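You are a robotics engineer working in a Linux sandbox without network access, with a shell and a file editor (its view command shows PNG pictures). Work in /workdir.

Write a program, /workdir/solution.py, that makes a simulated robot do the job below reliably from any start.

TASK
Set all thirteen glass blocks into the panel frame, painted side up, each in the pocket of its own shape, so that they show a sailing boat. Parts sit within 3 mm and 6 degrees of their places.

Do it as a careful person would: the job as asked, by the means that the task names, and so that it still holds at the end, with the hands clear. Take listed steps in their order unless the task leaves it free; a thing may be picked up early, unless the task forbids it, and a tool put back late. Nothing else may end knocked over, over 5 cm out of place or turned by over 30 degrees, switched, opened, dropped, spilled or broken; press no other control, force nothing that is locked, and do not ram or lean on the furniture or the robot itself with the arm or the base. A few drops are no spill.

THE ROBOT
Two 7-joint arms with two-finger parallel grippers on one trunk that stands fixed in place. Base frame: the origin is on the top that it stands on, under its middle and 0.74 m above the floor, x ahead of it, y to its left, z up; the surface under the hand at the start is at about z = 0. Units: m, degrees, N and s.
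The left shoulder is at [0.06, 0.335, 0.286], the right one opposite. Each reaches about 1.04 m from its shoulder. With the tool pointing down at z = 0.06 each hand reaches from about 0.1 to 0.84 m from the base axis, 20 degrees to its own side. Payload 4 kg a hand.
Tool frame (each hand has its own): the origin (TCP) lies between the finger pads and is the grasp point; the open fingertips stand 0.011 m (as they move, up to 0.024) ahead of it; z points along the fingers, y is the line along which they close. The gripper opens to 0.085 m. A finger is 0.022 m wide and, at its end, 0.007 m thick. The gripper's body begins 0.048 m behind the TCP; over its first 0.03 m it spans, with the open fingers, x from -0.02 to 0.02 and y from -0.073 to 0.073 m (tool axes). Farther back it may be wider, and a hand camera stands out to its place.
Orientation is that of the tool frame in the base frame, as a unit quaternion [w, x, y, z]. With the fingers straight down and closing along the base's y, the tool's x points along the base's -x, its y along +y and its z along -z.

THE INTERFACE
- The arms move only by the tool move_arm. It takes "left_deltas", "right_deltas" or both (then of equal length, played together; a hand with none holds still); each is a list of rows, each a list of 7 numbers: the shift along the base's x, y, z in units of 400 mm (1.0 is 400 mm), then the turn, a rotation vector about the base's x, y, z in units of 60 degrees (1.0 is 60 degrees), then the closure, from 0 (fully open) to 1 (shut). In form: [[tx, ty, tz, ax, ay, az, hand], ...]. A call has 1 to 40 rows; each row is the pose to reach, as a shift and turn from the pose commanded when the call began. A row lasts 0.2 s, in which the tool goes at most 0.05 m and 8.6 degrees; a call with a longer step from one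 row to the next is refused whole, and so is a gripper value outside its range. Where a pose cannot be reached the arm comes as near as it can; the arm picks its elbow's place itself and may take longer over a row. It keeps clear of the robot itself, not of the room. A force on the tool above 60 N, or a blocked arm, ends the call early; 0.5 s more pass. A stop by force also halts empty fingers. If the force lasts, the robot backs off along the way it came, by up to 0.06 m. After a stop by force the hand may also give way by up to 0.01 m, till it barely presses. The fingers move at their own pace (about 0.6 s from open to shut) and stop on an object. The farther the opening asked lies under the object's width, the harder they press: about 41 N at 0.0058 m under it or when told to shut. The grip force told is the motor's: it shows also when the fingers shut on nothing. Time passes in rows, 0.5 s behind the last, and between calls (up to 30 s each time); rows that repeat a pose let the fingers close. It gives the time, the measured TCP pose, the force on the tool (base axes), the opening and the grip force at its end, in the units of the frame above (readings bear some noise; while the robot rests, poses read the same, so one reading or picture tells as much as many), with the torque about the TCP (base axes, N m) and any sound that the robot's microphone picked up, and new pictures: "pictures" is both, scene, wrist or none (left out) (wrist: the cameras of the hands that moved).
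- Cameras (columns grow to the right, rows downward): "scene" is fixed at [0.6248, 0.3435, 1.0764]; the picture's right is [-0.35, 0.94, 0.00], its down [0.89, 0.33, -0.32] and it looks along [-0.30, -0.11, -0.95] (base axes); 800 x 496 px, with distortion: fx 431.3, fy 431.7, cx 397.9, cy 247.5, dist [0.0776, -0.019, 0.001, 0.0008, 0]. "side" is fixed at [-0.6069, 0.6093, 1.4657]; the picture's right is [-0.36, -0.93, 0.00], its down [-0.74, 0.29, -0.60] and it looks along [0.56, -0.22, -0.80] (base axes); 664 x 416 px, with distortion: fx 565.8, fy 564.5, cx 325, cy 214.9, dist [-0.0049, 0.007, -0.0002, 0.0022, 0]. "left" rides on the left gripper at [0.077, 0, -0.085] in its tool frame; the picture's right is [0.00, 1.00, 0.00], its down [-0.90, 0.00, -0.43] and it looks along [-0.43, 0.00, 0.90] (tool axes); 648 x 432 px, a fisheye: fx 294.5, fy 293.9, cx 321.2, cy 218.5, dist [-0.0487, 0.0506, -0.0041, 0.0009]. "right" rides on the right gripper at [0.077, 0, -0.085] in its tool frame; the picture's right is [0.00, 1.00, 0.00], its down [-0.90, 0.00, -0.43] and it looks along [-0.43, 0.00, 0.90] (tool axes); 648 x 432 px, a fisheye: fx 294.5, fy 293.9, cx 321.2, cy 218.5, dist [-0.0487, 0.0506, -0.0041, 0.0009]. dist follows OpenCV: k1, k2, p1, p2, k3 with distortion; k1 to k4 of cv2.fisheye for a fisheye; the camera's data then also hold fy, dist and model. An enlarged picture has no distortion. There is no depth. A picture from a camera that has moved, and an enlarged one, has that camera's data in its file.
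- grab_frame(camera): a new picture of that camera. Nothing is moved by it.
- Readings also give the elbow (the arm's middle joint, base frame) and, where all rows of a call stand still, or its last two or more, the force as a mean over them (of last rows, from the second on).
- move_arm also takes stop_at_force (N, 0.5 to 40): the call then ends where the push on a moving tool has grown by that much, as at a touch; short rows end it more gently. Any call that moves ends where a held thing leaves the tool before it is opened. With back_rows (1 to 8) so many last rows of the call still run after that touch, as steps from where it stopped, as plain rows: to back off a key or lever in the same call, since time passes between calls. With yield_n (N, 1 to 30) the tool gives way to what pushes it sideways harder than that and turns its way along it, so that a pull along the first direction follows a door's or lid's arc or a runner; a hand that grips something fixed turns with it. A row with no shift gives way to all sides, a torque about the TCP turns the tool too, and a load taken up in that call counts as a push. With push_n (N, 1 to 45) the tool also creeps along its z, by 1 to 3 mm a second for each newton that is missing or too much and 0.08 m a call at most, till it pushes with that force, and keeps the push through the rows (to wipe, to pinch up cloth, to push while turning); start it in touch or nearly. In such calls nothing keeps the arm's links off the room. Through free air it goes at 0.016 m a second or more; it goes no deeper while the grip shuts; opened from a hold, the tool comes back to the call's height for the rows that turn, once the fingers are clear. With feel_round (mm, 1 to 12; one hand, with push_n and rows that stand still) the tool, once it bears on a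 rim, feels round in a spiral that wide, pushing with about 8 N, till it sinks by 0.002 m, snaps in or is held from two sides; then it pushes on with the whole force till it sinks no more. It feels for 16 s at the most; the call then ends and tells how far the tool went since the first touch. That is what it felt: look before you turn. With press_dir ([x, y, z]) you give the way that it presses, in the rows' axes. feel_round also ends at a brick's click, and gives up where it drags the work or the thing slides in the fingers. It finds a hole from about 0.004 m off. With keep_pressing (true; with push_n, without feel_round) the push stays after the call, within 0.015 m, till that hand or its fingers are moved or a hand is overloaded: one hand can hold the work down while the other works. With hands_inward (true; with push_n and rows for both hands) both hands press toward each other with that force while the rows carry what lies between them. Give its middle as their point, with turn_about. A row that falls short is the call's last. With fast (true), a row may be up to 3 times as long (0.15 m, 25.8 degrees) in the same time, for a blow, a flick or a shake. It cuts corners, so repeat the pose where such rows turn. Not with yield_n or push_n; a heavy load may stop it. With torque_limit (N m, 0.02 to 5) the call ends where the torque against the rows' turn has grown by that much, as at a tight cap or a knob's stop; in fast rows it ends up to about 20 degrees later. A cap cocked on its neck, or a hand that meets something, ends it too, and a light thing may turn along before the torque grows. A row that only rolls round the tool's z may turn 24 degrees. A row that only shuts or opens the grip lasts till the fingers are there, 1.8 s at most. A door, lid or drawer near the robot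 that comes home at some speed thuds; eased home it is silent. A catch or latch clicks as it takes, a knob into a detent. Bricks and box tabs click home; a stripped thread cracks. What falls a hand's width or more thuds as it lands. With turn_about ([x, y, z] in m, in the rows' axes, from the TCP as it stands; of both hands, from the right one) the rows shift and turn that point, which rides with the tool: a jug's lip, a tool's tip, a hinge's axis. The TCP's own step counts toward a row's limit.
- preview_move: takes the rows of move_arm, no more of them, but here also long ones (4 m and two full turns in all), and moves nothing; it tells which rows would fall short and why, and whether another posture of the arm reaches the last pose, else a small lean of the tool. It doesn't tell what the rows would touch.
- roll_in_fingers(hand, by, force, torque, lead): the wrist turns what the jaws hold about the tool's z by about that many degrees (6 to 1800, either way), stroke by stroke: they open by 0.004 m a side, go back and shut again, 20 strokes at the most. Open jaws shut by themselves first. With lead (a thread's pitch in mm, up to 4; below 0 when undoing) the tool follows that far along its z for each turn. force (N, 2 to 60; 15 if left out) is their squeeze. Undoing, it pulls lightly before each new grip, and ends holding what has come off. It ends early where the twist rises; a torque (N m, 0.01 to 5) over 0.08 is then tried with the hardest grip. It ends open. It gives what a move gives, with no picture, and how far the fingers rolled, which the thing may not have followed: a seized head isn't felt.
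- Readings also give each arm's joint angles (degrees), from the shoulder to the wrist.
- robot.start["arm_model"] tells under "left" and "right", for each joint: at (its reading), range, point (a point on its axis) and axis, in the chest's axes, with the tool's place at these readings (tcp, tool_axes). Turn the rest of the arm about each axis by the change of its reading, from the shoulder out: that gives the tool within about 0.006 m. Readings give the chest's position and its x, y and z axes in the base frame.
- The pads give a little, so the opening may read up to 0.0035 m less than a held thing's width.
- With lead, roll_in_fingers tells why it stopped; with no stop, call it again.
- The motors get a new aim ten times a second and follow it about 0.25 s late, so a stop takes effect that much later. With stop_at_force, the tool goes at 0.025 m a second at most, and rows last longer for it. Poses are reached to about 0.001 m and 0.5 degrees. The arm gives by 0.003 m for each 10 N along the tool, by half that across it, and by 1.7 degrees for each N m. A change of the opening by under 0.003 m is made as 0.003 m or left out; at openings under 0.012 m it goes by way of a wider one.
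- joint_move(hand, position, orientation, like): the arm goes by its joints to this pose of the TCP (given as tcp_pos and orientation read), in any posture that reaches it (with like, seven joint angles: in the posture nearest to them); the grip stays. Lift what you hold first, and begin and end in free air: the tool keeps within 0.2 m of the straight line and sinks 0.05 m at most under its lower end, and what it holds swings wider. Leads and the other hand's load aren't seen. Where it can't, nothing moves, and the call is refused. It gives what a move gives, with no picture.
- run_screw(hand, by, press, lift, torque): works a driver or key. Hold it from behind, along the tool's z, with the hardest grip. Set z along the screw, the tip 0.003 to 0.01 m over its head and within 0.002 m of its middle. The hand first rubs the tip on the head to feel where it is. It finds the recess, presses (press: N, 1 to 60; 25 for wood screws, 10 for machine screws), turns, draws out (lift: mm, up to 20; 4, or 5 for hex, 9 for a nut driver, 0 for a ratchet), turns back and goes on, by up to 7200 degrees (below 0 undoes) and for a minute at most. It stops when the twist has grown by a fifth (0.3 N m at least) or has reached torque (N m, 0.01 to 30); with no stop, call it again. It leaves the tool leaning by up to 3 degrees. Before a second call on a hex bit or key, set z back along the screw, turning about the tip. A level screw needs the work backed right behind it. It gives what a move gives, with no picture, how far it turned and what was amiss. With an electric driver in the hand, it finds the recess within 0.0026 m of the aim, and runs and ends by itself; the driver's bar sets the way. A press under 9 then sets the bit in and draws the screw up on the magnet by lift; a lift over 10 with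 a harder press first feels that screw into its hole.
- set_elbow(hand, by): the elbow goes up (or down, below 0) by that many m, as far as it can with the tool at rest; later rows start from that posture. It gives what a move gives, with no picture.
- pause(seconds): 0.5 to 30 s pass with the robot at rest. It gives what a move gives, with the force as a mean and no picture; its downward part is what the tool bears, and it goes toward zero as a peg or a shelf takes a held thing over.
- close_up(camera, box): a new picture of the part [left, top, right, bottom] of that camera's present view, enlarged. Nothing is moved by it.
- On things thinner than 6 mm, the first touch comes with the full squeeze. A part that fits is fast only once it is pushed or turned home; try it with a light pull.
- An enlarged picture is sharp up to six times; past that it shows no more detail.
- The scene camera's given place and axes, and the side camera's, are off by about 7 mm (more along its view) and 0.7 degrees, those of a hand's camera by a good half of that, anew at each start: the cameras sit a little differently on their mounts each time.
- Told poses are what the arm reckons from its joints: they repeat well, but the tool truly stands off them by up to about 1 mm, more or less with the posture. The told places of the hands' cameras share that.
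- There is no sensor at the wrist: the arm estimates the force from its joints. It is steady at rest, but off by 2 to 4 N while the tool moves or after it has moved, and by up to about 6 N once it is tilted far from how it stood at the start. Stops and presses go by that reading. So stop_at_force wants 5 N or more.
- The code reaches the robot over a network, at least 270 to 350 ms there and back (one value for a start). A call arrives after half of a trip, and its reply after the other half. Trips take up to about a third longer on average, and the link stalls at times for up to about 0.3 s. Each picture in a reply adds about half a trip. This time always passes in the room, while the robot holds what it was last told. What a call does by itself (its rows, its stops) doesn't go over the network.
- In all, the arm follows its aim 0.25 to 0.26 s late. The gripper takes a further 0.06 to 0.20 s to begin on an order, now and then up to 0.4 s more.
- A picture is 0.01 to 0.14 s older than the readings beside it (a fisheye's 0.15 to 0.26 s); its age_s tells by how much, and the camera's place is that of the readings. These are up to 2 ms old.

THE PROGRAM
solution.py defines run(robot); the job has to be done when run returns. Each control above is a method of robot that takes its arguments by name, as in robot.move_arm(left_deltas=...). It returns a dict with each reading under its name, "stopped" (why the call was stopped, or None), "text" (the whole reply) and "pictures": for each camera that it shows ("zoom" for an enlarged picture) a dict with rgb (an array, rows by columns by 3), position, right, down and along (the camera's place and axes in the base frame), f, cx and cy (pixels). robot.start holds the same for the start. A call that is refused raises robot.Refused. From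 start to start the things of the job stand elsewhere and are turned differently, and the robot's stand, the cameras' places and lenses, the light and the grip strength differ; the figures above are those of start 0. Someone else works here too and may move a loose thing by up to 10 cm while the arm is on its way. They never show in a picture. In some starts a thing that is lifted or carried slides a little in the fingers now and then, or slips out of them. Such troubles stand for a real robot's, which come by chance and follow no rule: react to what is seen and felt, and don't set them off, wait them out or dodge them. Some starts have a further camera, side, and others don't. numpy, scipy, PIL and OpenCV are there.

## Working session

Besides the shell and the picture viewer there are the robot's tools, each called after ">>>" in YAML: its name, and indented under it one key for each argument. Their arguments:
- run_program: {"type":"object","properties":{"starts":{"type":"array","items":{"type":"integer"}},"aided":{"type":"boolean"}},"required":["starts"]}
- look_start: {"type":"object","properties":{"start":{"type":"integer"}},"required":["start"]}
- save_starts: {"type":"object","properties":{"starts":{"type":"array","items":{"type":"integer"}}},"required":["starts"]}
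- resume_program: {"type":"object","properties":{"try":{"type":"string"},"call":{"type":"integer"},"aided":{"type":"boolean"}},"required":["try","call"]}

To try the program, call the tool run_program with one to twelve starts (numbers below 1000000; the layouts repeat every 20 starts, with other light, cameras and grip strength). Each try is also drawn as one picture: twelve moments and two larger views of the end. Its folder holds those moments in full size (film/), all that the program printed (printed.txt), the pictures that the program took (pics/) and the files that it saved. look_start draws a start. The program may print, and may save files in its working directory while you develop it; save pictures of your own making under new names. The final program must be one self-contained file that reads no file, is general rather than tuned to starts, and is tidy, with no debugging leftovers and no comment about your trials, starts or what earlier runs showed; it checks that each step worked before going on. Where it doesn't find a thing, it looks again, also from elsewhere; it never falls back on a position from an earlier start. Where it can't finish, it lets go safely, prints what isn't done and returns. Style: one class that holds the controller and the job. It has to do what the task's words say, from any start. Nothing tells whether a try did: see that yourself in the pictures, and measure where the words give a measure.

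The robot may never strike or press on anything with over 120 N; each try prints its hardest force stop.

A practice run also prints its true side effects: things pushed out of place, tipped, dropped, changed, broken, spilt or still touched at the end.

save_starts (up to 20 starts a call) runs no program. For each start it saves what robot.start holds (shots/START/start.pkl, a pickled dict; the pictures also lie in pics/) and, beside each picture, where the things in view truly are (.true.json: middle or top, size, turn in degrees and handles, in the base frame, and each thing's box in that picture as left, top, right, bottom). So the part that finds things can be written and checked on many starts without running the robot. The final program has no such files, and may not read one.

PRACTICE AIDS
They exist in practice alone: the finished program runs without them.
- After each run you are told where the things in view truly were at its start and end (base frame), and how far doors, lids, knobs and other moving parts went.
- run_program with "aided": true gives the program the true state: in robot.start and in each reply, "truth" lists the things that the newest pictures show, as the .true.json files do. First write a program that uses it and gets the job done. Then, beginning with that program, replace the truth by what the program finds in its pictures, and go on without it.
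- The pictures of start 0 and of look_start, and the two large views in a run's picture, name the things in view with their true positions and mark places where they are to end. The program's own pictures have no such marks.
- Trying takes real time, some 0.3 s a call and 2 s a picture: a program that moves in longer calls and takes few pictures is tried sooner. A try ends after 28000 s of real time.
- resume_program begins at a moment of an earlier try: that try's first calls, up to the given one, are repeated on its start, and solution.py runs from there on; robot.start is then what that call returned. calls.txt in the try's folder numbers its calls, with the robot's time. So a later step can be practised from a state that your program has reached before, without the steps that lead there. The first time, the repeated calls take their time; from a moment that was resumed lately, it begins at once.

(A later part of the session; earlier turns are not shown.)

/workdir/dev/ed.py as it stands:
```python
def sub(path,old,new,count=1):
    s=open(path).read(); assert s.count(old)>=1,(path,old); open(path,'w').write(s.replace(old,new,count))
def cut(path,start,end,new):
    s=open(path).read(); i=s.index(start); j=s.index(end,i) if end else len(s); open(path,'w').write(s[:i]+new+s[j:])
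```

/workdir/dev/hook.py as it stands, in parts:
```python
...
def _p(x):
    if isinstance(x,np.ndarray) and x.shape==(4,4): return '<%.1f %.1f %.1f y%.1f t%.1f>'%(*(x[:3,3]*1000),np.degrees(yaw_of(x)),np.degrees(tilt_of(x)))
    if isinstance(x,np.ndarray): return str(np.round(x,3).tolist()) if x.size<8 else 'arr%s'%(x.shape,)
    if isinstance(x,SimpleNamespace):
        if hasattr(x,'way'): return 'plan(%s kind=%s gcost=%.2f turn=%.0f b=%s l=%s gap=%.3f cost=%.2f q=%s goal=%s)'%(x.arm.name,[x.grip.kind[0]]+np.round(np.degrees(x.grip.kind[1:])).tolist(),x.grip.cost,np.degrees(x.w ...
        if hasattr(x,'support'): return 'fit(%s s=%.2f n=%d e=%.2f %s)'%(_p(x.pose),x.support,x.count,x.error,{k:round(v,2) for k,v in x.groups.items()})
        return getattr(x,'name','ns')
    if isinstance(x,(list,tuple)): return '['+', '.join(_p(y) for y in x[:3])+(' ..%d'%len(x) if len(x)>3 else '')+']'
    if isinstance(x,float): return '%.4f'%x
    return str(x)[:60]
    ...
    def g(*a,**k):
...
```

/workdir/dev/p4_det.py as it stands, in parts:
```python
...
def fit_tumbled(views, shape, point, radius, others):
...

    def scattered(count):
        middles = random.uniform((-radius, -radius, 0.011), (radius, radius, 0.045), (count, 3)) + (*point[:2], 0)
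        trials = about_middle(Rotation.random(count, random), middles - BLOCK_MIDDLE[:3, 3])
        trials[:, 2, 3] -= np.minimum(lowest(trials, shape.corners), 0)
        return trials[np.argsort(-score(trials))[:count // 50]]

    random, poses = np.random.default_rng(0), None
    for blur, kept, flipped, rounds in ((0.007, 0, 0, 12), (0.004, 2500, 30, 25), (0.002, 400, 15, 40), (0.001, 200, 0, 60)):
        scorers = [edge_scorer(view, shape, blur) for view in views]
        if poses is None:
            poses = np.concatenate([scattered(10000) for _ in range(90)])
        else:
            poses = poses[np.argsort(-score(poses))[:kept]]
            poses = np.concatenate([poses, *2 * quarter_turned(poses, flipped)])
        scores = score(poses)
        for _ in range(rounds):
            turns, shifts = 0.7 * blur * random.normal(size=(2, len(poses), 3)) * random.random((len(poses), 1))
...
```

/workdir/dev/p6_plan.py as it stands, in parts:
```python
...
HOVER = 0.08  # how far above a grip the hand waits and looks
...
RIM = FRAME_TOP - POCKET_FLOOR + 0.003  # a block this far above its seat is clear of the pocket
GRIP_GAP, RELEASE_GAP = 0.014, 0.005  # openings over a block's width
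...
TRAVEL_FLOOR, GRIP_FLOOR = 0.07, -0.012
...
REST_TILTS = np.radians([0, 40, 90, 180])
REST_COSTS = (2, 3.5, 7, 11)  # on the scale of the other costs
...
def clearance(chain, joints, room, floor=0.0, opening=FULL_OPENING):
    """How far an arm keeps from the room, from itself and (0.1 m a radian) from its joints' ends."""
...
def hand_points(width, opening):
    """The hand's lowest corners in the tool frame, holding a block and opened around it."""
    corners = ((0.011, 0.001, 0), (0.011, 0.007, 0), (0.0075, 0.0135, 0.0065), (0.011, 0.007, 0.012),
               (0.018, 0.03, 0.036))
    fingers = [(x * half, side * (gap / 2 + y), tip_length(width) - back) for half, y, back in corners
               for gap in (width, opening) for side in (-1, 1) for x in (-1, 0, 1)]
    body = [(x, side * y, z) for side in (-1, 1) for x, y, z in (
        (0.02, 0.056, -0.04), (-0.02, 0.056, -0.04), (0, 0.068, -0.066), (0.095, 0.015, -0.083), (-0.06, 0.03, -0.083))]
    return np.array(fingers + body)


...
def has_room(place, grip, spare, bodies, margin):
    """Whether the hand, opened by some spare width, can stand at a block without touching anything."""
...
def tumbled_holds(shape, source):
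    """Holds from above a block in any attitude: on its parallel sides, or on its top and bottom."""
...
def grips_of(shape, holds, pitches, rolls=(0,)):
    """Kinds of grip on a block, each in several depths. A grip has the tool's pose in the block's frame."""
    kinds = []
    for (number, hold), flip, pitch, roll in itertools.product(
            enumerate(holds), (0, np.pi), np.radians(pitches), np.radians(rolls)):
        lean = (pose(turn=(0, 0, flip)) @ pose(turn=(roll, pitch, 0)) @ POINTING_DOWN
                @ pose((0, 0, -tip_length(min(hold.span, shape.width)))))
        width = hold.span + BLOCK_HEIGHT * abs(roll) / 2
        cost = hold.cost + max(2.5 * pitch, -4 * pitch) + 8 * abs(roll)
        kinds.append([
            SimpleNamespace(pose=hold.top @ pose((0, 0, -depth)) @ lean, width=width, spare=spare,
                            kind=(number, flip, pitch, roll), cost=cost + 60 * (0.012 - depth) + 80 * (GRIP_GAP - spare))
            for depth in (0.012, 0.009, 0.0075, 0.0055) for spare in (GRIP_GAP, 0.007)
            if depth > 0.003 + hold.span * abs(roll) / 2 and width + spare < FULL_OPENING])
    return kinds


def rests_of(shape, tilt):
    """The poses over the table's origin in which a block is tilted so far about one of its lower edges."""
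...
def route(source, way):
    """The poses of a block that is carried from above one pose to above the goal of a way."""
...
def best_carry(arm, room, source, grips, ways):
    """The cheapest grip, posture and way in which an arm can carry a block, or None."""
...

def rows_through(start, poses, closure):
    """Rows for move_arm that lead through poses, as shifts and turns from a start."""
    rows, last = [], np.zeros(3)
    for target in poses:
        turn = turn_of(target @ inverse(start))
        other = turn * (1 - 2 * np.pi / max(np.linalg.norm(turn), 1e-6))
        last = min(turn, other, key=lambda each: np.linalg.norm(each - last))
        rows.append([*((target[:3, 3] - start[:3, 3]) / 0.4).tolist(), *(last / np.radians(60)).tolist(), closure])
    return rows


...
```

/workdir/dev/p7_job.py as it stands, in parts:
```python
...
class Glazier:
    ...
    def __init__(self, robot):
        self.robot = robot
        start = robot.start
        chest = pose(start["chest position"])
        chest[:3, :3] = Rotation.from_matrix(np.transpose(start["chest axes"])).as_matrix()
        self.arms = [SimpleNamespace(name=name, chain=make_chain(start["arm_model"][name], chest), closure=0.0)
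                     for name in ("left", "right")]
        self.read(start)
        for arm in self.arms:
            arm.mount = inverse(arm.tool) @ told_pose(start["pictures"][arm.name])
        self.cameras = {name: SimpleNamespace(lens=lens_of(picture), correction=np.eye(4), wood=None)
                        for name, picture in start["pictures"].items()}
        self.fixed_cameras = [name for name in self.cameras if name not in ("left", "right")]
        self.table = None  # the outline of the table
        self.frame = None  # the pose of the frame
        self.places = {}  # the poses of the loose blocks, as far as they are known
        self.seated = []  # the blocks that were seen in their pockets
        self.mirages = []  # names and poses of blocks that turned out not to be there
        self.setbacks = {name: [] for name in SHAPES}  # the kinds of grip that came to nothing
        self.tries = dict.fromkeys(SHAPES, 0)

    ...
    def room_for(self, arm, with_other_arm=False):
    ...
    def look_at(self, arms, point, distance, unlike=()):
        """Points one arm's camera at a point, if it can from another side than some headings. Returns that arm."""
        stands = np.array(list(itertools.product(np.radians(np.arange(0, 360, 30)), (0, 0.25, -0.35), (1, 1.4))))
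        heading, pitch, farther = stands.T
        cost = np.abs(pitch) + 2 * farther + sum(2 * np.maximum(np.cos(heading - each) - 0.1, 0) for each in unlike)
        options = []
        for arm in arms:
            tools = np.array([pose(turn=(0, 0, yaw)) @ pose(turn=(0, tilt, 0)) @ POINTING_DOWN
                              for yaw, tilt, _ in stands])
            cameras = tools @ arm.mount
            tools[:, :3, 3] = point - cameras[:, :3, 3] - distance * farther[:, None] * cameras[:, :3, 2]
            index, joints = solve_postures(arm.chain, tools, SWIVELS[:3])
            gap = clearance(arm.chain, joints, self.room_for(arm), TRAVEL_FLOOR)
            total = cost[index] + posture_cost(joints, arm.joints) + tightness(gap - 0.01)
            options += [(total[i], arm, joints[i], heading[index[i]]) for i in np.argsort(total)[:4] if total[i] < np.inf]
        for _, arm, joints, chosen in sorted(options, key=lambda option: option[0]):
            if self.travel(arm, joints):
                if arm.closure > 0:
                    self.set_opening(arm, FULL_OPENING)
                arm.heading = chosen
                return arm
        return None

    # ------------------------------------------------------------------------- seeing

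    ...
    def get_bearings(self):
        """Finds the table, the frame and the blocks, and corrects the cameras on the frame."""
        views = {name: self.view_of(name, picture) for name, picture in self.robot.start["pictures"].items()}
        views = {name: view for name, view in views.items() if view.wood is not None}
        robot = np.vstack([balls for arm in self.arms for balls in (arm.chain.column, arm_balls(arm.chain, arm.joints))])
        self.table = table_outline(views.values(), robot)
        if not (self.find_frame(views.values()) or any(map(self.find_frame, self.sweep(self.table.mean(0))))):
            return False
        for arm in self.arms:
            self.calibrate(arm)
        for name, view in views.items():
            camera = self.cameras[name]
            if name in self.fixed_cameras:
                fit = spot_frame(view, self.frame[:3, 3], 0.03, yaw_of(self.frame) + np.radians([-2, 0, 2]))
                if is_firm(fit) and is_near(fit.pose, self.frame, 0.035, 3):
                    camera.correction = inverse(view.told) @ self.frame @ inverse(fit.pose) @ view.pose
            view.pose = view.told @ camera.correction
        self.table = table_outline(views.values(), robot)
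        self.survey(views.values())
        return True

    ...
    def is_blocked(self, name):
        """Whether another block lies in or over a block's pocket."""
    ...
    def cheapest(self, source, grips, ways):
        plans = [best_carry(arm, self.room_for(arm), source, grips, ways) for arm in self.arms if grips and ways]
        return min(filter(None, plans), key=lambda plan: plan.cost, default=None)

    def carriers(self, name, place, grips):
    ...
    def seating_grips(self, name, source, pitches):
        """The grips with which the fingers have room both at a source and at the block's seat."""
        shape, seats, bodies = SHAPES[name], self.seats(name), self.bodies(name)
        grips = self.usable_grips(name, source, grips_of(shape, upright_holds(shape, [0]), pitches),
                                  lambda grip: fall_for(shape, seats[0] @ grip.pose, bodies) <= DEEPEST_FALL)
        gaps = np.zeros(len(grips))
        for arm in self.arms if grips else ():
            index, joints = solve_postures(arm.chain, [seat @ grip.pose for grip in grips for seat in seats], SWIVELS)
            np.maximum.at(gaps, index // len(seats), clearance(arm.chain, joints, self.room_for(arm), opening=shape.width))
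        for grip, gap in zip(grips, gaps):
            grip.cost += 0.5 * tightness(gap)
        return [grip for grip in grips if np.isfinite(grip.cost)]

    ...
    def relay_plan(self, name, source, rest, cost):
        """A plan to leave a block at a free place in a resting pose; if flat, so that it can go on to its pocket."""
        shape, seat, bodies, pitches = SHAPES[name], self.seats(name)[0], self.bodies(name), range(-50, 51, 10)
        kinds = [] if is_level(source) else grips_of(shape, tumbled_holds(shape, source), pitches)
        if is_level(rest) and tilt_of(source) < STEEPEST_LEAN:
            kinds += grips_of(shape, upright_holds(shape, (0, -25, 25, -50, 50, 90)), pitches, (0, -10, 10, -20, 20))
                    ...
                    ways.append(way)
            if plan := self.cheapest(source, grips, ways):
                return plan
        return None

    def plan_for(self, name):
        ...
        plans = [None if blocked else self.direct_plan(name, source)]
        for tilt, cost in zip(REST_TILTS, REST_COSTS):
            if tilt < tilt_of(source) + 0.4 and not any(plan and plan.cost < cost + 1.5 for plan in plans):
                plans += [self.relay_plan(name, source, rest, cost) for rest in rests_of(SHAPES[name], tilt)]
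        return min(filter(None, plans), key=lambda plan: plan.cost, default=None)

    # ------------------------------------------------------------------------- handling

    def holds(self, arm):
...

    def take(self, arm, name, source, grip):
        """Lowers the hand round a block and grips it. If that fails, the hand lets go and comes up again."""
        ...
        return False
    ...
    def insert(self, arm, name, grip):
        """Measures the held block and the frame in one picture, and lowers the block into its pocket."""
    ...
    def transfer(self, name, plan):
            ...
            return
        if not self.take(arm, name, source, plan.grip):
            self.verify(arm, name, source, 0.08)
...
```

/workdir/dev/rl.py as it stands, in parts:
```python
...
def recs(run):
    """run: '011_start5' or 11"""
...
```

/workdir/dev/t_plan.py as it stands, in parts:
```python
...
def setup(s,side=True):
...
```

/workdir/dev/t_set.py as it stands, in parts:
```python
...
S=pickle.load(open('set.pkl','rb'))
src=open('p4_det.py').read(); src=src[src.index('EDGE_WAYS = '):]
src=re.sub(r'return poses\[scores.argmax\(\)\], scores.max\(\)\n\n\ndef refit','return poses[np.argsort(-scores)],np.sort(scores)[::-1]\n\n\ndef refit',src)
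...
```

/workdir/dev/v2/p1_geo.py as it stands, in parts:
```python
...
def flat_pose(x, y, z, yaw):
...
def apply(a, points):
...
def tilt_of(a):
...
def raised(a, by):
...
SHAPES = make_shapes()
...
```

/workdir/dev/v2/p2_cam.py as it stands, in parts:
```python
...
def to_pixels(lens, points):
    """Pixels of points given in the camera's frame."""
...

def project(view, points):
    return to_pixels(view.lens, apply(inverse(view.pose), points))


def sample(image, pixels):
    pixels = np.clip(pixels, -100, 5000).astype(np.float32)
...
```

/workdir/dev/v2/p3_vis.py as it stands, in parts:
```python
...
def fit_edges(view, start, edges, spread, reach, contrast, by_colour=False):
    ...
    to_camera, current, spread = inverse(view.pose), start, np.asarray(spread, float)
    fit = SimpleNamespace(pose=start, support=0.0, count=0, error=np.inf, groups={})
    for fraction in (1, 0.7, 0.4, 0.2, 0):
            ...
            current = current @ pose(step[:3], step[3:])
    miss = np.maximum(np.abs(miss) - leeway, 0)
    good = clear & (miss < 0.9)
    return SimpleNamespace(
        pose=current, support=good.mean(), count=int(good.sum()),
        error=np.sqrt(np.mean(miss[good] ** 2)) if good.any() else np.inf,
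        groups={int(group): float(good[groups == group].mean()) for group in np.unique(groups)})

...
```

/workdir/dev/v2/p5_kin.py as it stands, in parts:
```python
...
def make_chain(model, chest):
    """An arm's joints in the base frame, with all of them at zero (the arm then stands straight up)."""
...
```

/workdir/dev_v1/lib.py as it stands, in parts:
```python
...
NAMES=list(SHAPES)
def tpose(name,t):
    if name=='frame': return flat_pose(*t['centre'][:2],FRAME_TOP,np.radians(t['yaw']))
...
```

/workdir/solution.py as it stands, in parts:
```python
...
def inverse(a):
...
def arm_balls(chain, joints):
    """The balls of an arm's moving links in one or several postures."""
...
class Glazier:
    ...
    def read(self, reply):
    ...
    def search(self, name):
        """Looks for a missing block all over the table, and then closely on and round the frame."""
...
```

```bash
cd /workdir/dev; sed -n 1,25p t_right.py; grep -n "pale blue" ../runs/017_start51/trace.txt | grep -E "note|transfer" | sed -n '3,12p' | cut -c1-220
```

```text
from t_plan import *
rng=np.random.default_rng(int(sys.argv[1]))
def tt(T): return np.degrees(tilt_of(T@POINTING_DOWN)).round()
for s in map(int,sys.argv[2:]):
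  for rep in range(2):
    g,T,_=setup(s); k=rng.integers(13); name=ORDER[k]; sh=SHAPES[name]
    for n in ORDER[:k]: del g.places[n]; g.seated.append(n)
    del g.places[name]
    face=rng.integers(5); rest=rests_of(sh,np.pi/2)[face] if face<4 else rests_of(sh,np.pi)[0]
    while True:
        p=g.frame@pose((*rng.uniform(-.2,.2,2),0)); P=flat_pose(*p[:2,3],0,rng.uniform(0,7))@rest
        pts=apply(P,np.vstack([prism(outline(sh.body,.005,0)[0],-.022,0)]))
        if all(depth_inside(b[0],pts).max()<-.003 for b in g.bodies(name)) and np.linalg.norm(p[:2,3])>.15: break
    g.places[name]=P; out=[]; t0=time.time()
    gapf=-depth_inside(g.bodies(name)[0][0],pts).max()
    for it in range(5):
        p=g.plan_for(name)
        if not p: out.append('NOPLAN %s'%g.places[name][:3,3]); break
        out.append('%s %s w%.0f tool %d>%d goal t%.0f gap%.0f c%.1f'%(p.arm.name[0],[p.grip.kind[0]]+np.round(np.degrees(p.grip.kind[2:])).astype(int).tolist(),p.grip.width*1000,tt(p.source@p.grip.pose),tt(p.way.goal@p.grip.pose),np.degrees(tilt_of(p.way.goal)),p.gap*1000,p.cost))
        if not g.travel(p.arm,p.postures[1],p.postures): out.append('NOTRAVEL'); break
        p.arm.joints=p.postures[-1]
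        if not p.way.relay: break
        G=p.way.goal; g.places[name]=G if tilt_of(G)>1 else levelled(G,BLOCK_HEIGHT)
    print(s,name,'face',face,'framegap %.0f'%(gapf*1000),'%.0fs'%(time.time()-t0),' | '.join(out),flush=True)
1001:267  679.4     note pale blue <472.6 27.6 -1.2 y-128.2 t178.5>  
1013:267  679.4 transfer pale blue plan(right kind=[0, 180.0, 40.0, 0.0] gcost=2.13 turn=90 b=0 l=0 gap=0.036 cost=9.71 q=[-18.0, 52.0, -49.0, 105.0, -6.0, 27.0, 88.0] goal=<512.0 176.0 28.8 y-172.1 t90.0>)
1023:272  708.3     note pale blue <472.6 28.6 -1.2 y-128.2 t178.5>  
1040:281  729.8         note pale blue <511.5 176.0 28.8 y-172.1 t90.0>  
1052:281  729.8 transfer pale blue plan(left kind=[1, 0.0, 0.0, 0.0] gcost=0.20 turn=-0 b=0 l=0 gap=0.077 cost=7.41 q=[19.0, 31.0, -0.0, 96.0, 0.0, 53.0, -117.0] goal=<512.0 176.0 28.8 y-172.1 t90.0>)
1062:286  743.9     note pale blue <512.5 175.0 28.8 y-172.1 t90.0>  
1079:295  762.5         note pale blue <512.0 176.5 28.8 y-172.1 t90.0>  
1091:295  762.5 transfer pale blue plan(left kind=[1, 0.0, 0.0, 0.0] gcost=0.20 turn=0 b=0 l=0 gap=0.078 cost=7.23 q=[19.0, 31.0, -0.0, 96.0, 0.0, 53.0, -117.0] goal=<512.0 176.0 28.8 y-172.1 t90.0>)
1098:297  767.4     note pale blue <511.5 175.5 28.8 y-172.1 t90.0>  
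1115:306  785.8         note pale blue <512.0 177.0 28.8 y-172.1 t90.0>  
```

```bash
cd /workdir/dev; cat > /tmp/v.py <<'E'
import sys; sys.path.insert(0,'/workdir/dev')
from lib import *
for n,sh in SHAPES.items():
  line=[]
  for face,src in enumerate(rests_of(sh,np.pi/2)):
    src=flat_pose(.5,.17,0,0)@src
    best=[]
    for rest in rests_of(sh,np.radians(40)):
        kinds=grips_of(sh,tumbled_holds(sh,src),range(-50,51,10))
        ok=[g for k in kinds for g in k if has_room(src,g,g.spare,[],.003) and has_room(rest,g,RELEASE_GAP,[],0)]
        best.append(len({g.kind for g in ok}))
    line.append('f%d h%.0f %s'%(face,apply(src,sh.corners)[:,2].max()*1000,best))
  print(n,' | '.join(line))
E
python3 /tmp/v.py
```

```text
navy f0 h29 [14, 6, 0, 2] | f1 h55 [6, 30, 0, 0] | f2 h29 [0, 0, 14, 2] | f3 h60 [0, 0, 0, 32]
teal f0 h29 [14, 0, 0, 0] | f1 h66 [0, 30, 4, 0] | f2 h29 [0, 6, 14, 6] | f3 h64 [0, 0, 6, 30]
blue f0 h29 [14, 2, 0, 6] | f1 h62 [0, 32, 0, 0] | f2 h29 [0, 2, 14, 0] | f3 h59 [4, 0, 0, 30]
aqua f0 h33 [18, 0, 0, 0] | f1 h42 [0, 30, 6, 0] | f2 h33 [0, 4, 18, 0] | f3 h46 [0, 0, 0, 31]
red f0 h33 [18, 8, 0, 6] | f1 h88 [8, 30, 0, 0] | f2 h33 [0, 0, 18, 0] | f3 h93 [6, 0, 0, 30]
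green f0 h33 [18, 0, 0, 0] | f1 h54 [0, 32, 0, 0] | f2 h33 [0, 0, 18, 8] | f3 h47 [0, 0, 8, 30]
left sky f0 h45 [18, 4, 0, 0] | f1 h43 [6, 30, 0, 0] | f2 h45 [0, 0, 18, 0] | f3 h46 [0, 0, 0, 31]
white f0 h45 [18, 0, 0, 0] | f1 h52 [0, 32, 0, 0] | f2 h45 [0, 0, 18, 6] | f3 h49 [0, 0, 6, 30]
orange f0 h45 [18, 0, 0, 0] | f1 h42 [0, 30, 6, 0] | f2 h45 [0, 4, 18, 0] | f3 h44 [0, 0, 0, 31]
right sky f0 h45 [18, 0, 0, 4] | f1 h46 [0, 31, 0, 0] | f2 h45 [0, 0, 18, 0] | f3 h44 [6, 0, 0, 30]
pale blue f0 h39 [18, 6, 0, 2] | f1 h61 [6, 30, 0, 0] | f2 h39 [0, 0, 18, 2] | f3 h64 [0, 0, 0, 32]
cream f0 h39 [18, 0, 0, 0] | f1 h36 [0, 27, 0, 0] | f2 h39 [0, 0, 18, 2] | f3 h34 [0, 0, 4, 26]
yellow f0 h39 [18, 2, 0, 2] | f1 h83 [0, 32, 0, 0] | f2 h39 [0, 2, 18, 2] | f3 h83 [0, 0, 0, 32]
```

```bash
cd /workdir/dev; cat > /tmp/v.py <<'E'
import sys; sys.path.insert(0,'/workdir/dev')
from t_plan import *
from rl import recs
import lib
R=recs('017_start51'); r=R[66]; print(r['call'])
g,T,_=setup(11); g.frame=r['frame']; g.places=r['places']; g.seated=r['seated']; g.table=r['table']
for a in g.arms: a.tool,a.joints,a.opening=r['arms'][a.name]
n='pale blue'; sh=SHAPES[n]; src=g.places[n]; print(src, g.is_blocked(n), list(g.places))
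for f in 'usable_grips carriers cheapest'.split():
    def w(f,o):
        def h(*a):
            r=o(*a); print('  ',f,len(r) if isinstance(r,list) else r and r.cost, [len(x) for x in a if isinstance(x,list)]); return r
        return h
    setattr(g,f,w(f,getattr(g,f)))
for rest in rests_of(sh,np.radians(40)): print('rest'); g.relay_plan(n,src,rest,3.5)
E
OMP_NUM_THREADS=1 python3 /tmp/v.py
```

```text
297
[[-0.     0.138  0.99   0.512]
 [-0.    -0.99   0.138  0.177]
 [ 1.     0.     0.     0.029]
 [ 0.     0.     0.     1.   ]] False ['aqua', 'red', 'cream', 'yellow', 'green', 'pale blue']
rest
   usable_grips 0 [44]
   carriers 0 [0]
rest
   usable_grips 0 [44]
   carriers 0 [0]
rest
   usable_grips 0 [44]
   carriers 0 [0]
rest
   usable_grips 32 [44]
   carriers 2 [32]
   usable_grips 12 [20]
   carriers 2 [12]
   cheapest 10.110604067034801 [32, 4]
```

```bash
cd /workdir/dev; python3 - <<'E'
from ed import *
sub('p7_job.py','''            return None
        for point in itertools.islice(self.free_points''','''            return None
        plans = []
        for point in itertools.islice(self.free_points''')
sub('p7_job.py','''            if plan := self.cheapest(source, grips, ways):
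                return plan
        return None
''','''            plans += filter(None, [self.cheapest(source, grips, ways)])
            if len(plans) == 3 or any(plan.gap > 0.02 for plan in plans):
                break
        return cheapest_of(plans)
''')
sub('p7_job.py','''        plans = [best_carry(arm, self.room_for(arm), source, grips, ways) for arm in self.arms if grips and ways]
        return min(filter(None, plans), key=lambda plan: plan.cost, default=None)
''','''        return cheapest_of(best_carry(arm, self.room_for(arm), source, grips, ways) for arm in self.arms if grips and ways)
''')
cut('p7_job.py','        for tilt, cost in zip(REST_TILTS','\n    # ----','''        for tilt, cost in zip(REST_TILTS, REST_COSTS):
            if tilt > max(1, tilt_of(source) - 0.4):
                cost += 2 * self.tries[name]  # merely shifting a tumbled block is less and less worth while
            if tilt < tilt_of(source) + 0.4 and not any(plan and plan.cost < cost + 1.5 for plan in plans):
                plans += [self.relay_plan(name, source, rest, cost) for rest in rests_of(SHAPES[name], tilt)]
        return cheapest_of(plans)
''')
sub('p6_plan.py','def rows_through(','''def cheapest_of(plans):
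    return min(filter(None, plans), key=lambda plan: plan.cost, default=None)


def rows_through(''')
E
cat >> /tmp/v.py <<'E'
p=g.relay_plan(n,src,rest,3.5); print(p.gap,p.cost,p.grip.cost,p.grip.kind,np.degrees(p.postures[-2]))
room=g.room_for(p.arm); print(clearance(p.arm.chain,p.postures,room,GRIP_FLOOR,.05), clearance(p.arm.chain,p.postures,room,-1,.05))
E
OMP_NUM_THREADS=1 python3 /tmp/v.py | tail -14
```

```text
   usable_grips 32 [44]
   carriers 2 [32]
   usable_grips 12 [20]
   carriers 2 [12]
   cheapest 10.110604067034801 [32, 4]
   cheapest 4.069533282263552 [32, 7]
   usable_grips 32 [44]
   carriers 2 [32]
   usable_grips 12 [20]
   carriers 2 [12]
   cheapest 10.110604067034801 [32, 4]
   cheapest 4.069533282263552 [32, 7]
0.04384348705410958 4.069533282263552 0.2 (0, 3.141592653589793, np.float64(0.0), np.float64(0.0)) [78.998 64.226 19.582 72.626 54.806 33.637 70.073]
[0.066 0.055 0.065 0.061 0.084 0.102 0.117 0.11  0.101 0.088 0.088 0.088 0.088 0.088 0.088 0.088 0.088 0.088 0.088 0.088 0.088 0.088 0.055 0.044 0.078] [0.066 0.055 0.065 0.061 0.084 0.102 0.117 0.11  0.101 0.094 0.096 0.098 0.101 0.103 0.105 0.107 0.106 0.105 0.104 0.102 0.101 0.1   0.11  0.108 0.078]
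```

```bash
cd /workdir/dev; cat build.py; python3 build.py final; python3 -m pyflakes ../solution.py 2>&1 | head; awk 'length>120{print FNR": "length}' ../solution.py | tr '\n' ' '; python3 - <<'E'
import ast,re,collections
s=open('/workdir/solution.py').read(); t=ast.parse(s)
names=[n.name for n in ast.walk(t) if isinstance(n,ast.FunctionDef)]+[x.id for n in t.body if isinstance(n,ast.Assign) for tg in n.targets for x in ast.walk(tg) if isinstance(x,ast.Name)]
print([n for n in names if len(re.findall(r'\b'+n+r'\b',s))<2])
for n in ast.walk(t):
    if isinstance(n,ast.FunctionDef):
        used={x.id for x in ast.walk(n) if isinstance(x,ast.Name) and isinstance(x.ctx,ast.Load)}
        st={x.id for x in ast.walk(n) if isinstance(x,ast.Name) and isinstance(x.ctx,ast.Store)}|{a.arg for a in n.args.args}
        if st-used-{'_','self'}: print(n.name,st-used-{'_','self'})
kw=collections.Counter(k.arg for n in ast.walk(t) if isinstance(n,ast.Call) and getattr(n.func,'id','')=='SimpleNamespace' for k in n.keywords if k.arg)
print([k for k in kw if not re.search(r'\.'+k+r'\b',s)])
E
```

```text
import glob,sys
parts=[open(f).read().strip('\n') for f in sorted(glob.glob('/workdir/dev/p[0-9]_*.py'))]
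s=parts[0]+'\n\n'+'\n\n\n'.join(parts[1:])+'\n'
if 'final' not in sys.argv: s+=open('/workdir/dev/hook.py').read()
for a in sys.argv[1:]:
    if a.endswith('.py'): s+=open(a).read()
open('/workdir/solution.py','w').write(s); print(len(s.split('\n')),'lines')
1777 lines
python3.13: No module named pyflakes
666: 125 1025: 121 1078: 121 1279: 122 1377: 121 1532: 123 1548: 123 ['project', '__init__']
take {'name'}
['error']
```

```bash
cd /workdir/dev; for n in 666 1025 1078 1279 1377 1532 1548; do sed -n ${n}p ../solution.py; done; python3 - <<'E'
from ed import *
sub('p2_cam.py','''def project(view, points):
    return to_pixels(view.lens, apply(inverse(view.pose), points))


''','')
sub('lib.py','def tpose(','def project(view, points): return to_pixels(view.lens, apply(inverse(view.pose), points))\ndef tpose(')
sub('p3_vis.py','count=0, error=np.inf, groups','count=0, groups')
sub('p3_vis.py','''    miss = np.maximum(np.abs(miss) - leeway, 0)
    good = clear & (miss < 0.9)
''','''    good = clear & (np.abs(miss) < leeway + 0.9)
''')
sub('p3_vis.py','''        error=np.sqrt(np.mean(miss[good] ** 2)) if good.any() else np.inf,
''','')
sub('hook.py',"n=%d e=%.2f %s)'%(_p(x.pose),x.support,x.count,x.error,","n=%d %s)'%(_p(x.pose),x.support,x.count,")
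sub('p7_job.py','def take(self, arm, name, source, grip):','def take(self, arm, source, grip):')
sub('p7_job.py','self.take(arm, name, source, plan.grip)','self.take(arm, source, plan.grip)')
sub('p4_det.py','''    for blur, kept, flipped, rounds in ((0.007, 0, 0, 12), (0.004, 2500, 30, 25), (0.002, 400, 15, 40), (0.001, 200, 0, 60)):
''','''    stages = ((0.007, 0, 0, 12), (0.004, 2500, 30, 25), (0.002, 400, 15, 40), (0.001, 200, 0, 60))
    for blur, kept, flipped, rounds in stages:
''')
sub('p6_plan.py','''        (0.02, 0.056, -0.04), (-0.02, 0.056, -0.04), (0, 0.068, -0.066), (0.095, 0.015, -0.083), (-0.06, 0.03, -0.083))]
''','''        (0.02, 0.056, -0.04), (-0.02, 0.056, -0.04), (0, 0.068, -0.066),
        (0.095, 0.015, -0.083), (-0.06, 0.03, -0.083))]
''')
sub('p6_plan.py','''                            kind=(number, flip, pitch, roll), cost=cost + 60 * (0.012 - depth) + 80 * (GRIP_GAP - spare))
''','''                            kind=(number, flip, pitch, roll),
                            cost=cost + 60 * (0.012 - depth) + 80 * (GRIP_GAP - spare))
''')
sub('p7_job.py','''            options += [(total[i], arm, joints[i], heading[index[i]]) for i in np.argsort(total)[:4] if total[i] < np.inf]
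''','''            options += [(total[i], arm, joints[i], heading[index[i]])
                        for i in np.argsort(total)[:4] if np.isfinite(total[i])]
''')
sub('p7_job.py','''        robot = np.vstack([balls for arm in self.arms for balls in (arm.chain.column, arm_balls(arm.chain, arm.joints))])
''','''        robot = np.vstack([np.vstack([arm.chain.column, arm_balls(arm.chain, arm.joints)]) for arm in self.arms])
''')
sub('p7_job.py','''        return cheapest_of(best_carry(arm, self.room_for(arm), source, grips, ways) for arm in self.arms if grips and ways)
''','''        return cheapest_of(best_carry(arm, self.room_for(arm), source, grips, ways)
                           for arm in self.arms if grips and ways)
''')
sub('p7_job.py','''            np.maximum.at(gaps, index // len(seats), clearance(arm.chain, joints, self.room_for(arm), opening=shape.width))
''','''            gap = clearance(arm.chain, joints, self.room_for(arm), opening=shape.width)
            np.maximum.at(gaps, index // len(seats), gap)
''')
E
python3 build.py final; awk 'length>120{print FNR": "length}' ../solution.py; grep -n "#" ../solution.py | grep -v -- "-----" | cut -c1-170; grep -n "arm.heading" ../solution.py
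```

```text
    for blur, kept, flipped, rounds in ((0.007, 0, 0, 12), (0.004, 2500, 30, 25), (0.002, 400, 15, 40), (0.001, 200, 0, 60)):
                            kind=(number, flip, pitch, roll), cost=cost + 60 * (0.012 - depth) + 80 * (GRIP_GAP - spare))
    stops = ([(source, 0), (source, HOVER), (source, RIM)] + [(raised(each, -lift), lift) for each in route(source, way)]
            options += [(total[i], arm, joints[i], heading[index[i]]) for i in np.argsort(total)[:4] if total[i] < np.inf]
        robot = np.vstack([balls for arm in self.arms for balls in (arm.chain.column, arm_balls(arm.chain, arm.joints))])
        return cheapest_of(best_carry(arm, self.room_for(arm), source, grips, ways) for arm in self.arms if grips and ways)
            np.maximum.at(gaps, index // len(seats), clearance(arm.chain, joints, self.room_for(arm), opening=shape.width))
1777 lines
1075: 121
24:# Distances from the middle line of a bar of the frame.
26:# The bars' middle lines in mm: each row's lower and upper y, the lower and upper x of its
27:# cross bars, and the blocks between them.
35:# Each paint's brightness, warmth and greenness (see `tones`), less those of the wooden table.
194:# The frame's own frame lies in the middle of its top.
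353:            # Whatever lies beyond the first clear change of colour does not count.
425:            # Seen at a grazing angle, a pocket's wall is as bright as its floor.
441:        # Seen flatly, a far edge blends into the glass rim behind it, and a near one shows its thickness.
568:        # Glare on the paint can pass for an edge, so a long slide has to show clearly.
571:    # A finger's shadow can wipe out an edge. The others suffice for a block that has hardly moved.
579:# The edges of a block and of its paint: the corners that each joins, and the faces that meet in it.
584:# How much an edge counts when none, one or both of its faces are turned to the camera.
600:        # Among many edges, lying near one means little.
693:# Balls (x, y, z, radius) that enclose the trunk, in the base frame.
699:# Balls that enclose the shut hand in the tool frame, and the share of the opening that each moves along y.
707:# Balls along the arm: the joint whose point starts the link, the fraction of the way, the radius.
749:    limits[3, 0] = np.radians(8)  # a straight elbow cannot be steered
873:HOVER = 0.08  # how far above a grip the hand waits and looks
874:CARRY_HEIGHT = BLOCK_HEIGHT + 0.044  # of a carried block's top
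875:RIM = FRAME_TOP - POCKET_FLOOR + 0.003  # a block this far above its seat is clear of the pocket
876:GRIP_GAP, RELEASE_GAP = 0.014, 0.005  # openings over a block's width
877:SQUEEZED = 0.013  # the opening asked for while a block is held
878:DEEPEST_FALL = 0.0042  # a block is let go at most this far above its pocket's floor
880:# Heights that the arm's balls keep above. At a block, the hand's true corners are checked as well.
882:PITCHES = range(-16, 57, 8)  # degrees; beyond these the camera sees a held block too flatly
883:STEEPEST_LEAN = np.radians(62)  # of the hand, where it grips or lets go
884:# The tilts in which a block may be set down on the way: flat, so that it falls flat, standing, upside down.
886:REST_COSTS = (2, 3.5, 7, 11)  # on the scale of the other costs
889:# Joints 2 to 6 of postures that keep an arm close to its own foot.
898:    inside[..., UPPER_ARM, normals[:, 0] > 0.3] += 0.1  # the elbow may lean over the table's near edge
1132:# Rows without filled neighbours leave more room for the fingers, so every other row comes first.
1136:WIDE_RADIUS, CLOSE_RADIUS = 0.14, 0.05  # of the patch of table in which a block is looked for
1155:        self.table = None  # the outline of the table
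1156:        self.frame = None  # the pose of the frame
1157:        self.places = {}  # the poses of the loose blocks, as far as they are known
1158:        self.seated = []  # the blocks that were seen in their pockets
1159:        self.mirages = []  # names and poses of blocks that turned out not to be there
1160:        self.setbacks = {name: [] for name in SHAPES}  # the kinds of grip that came to nothing
1617:                cost += 2 * self.tries[name]  # merely shifting a tumbled block is less and less worth while
1282:                arm.heading = chosen
1357:            headings.append(arm.heading)
1448:            headings.append(arm.heading)
```

```bash
cd /workdir/dev; python3 - <<'E'
from ed import *
sub('p6_plan.py','''    stops = ([(source, 0), (source, HOVER), (source, RIM)] + [(raised(each, -lift), lift) for each in route(source, way)]
''','''    stops = ([(source, 0), (source, HOVER), (source, RIM)]
             + [(raised(each, -lift), lift) for each in route(source, way)]
''')
sub('p7_job.py','''        self.arms = [SimpleNamespace(name=name, chain=make_chain(start["arm_model"][name], chest), closure=0.0)
                     for name in ("left", "right")]
''','''        self.arms = [SimpleNamespace(name=name, chain=make_chain(start["arm_model"][name], chest),
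                                     closure=0.0, heading=0.0) for name in ("left", "right")]
''')
E
mkdir -p v3; cp p*.py v3/; python3 build.py; ls ../runs/017_start47
```

```text
1851 lines
calls.txt
film
film.png
pics
printed.txt
solution.py
trace.txt
views.pkl
```

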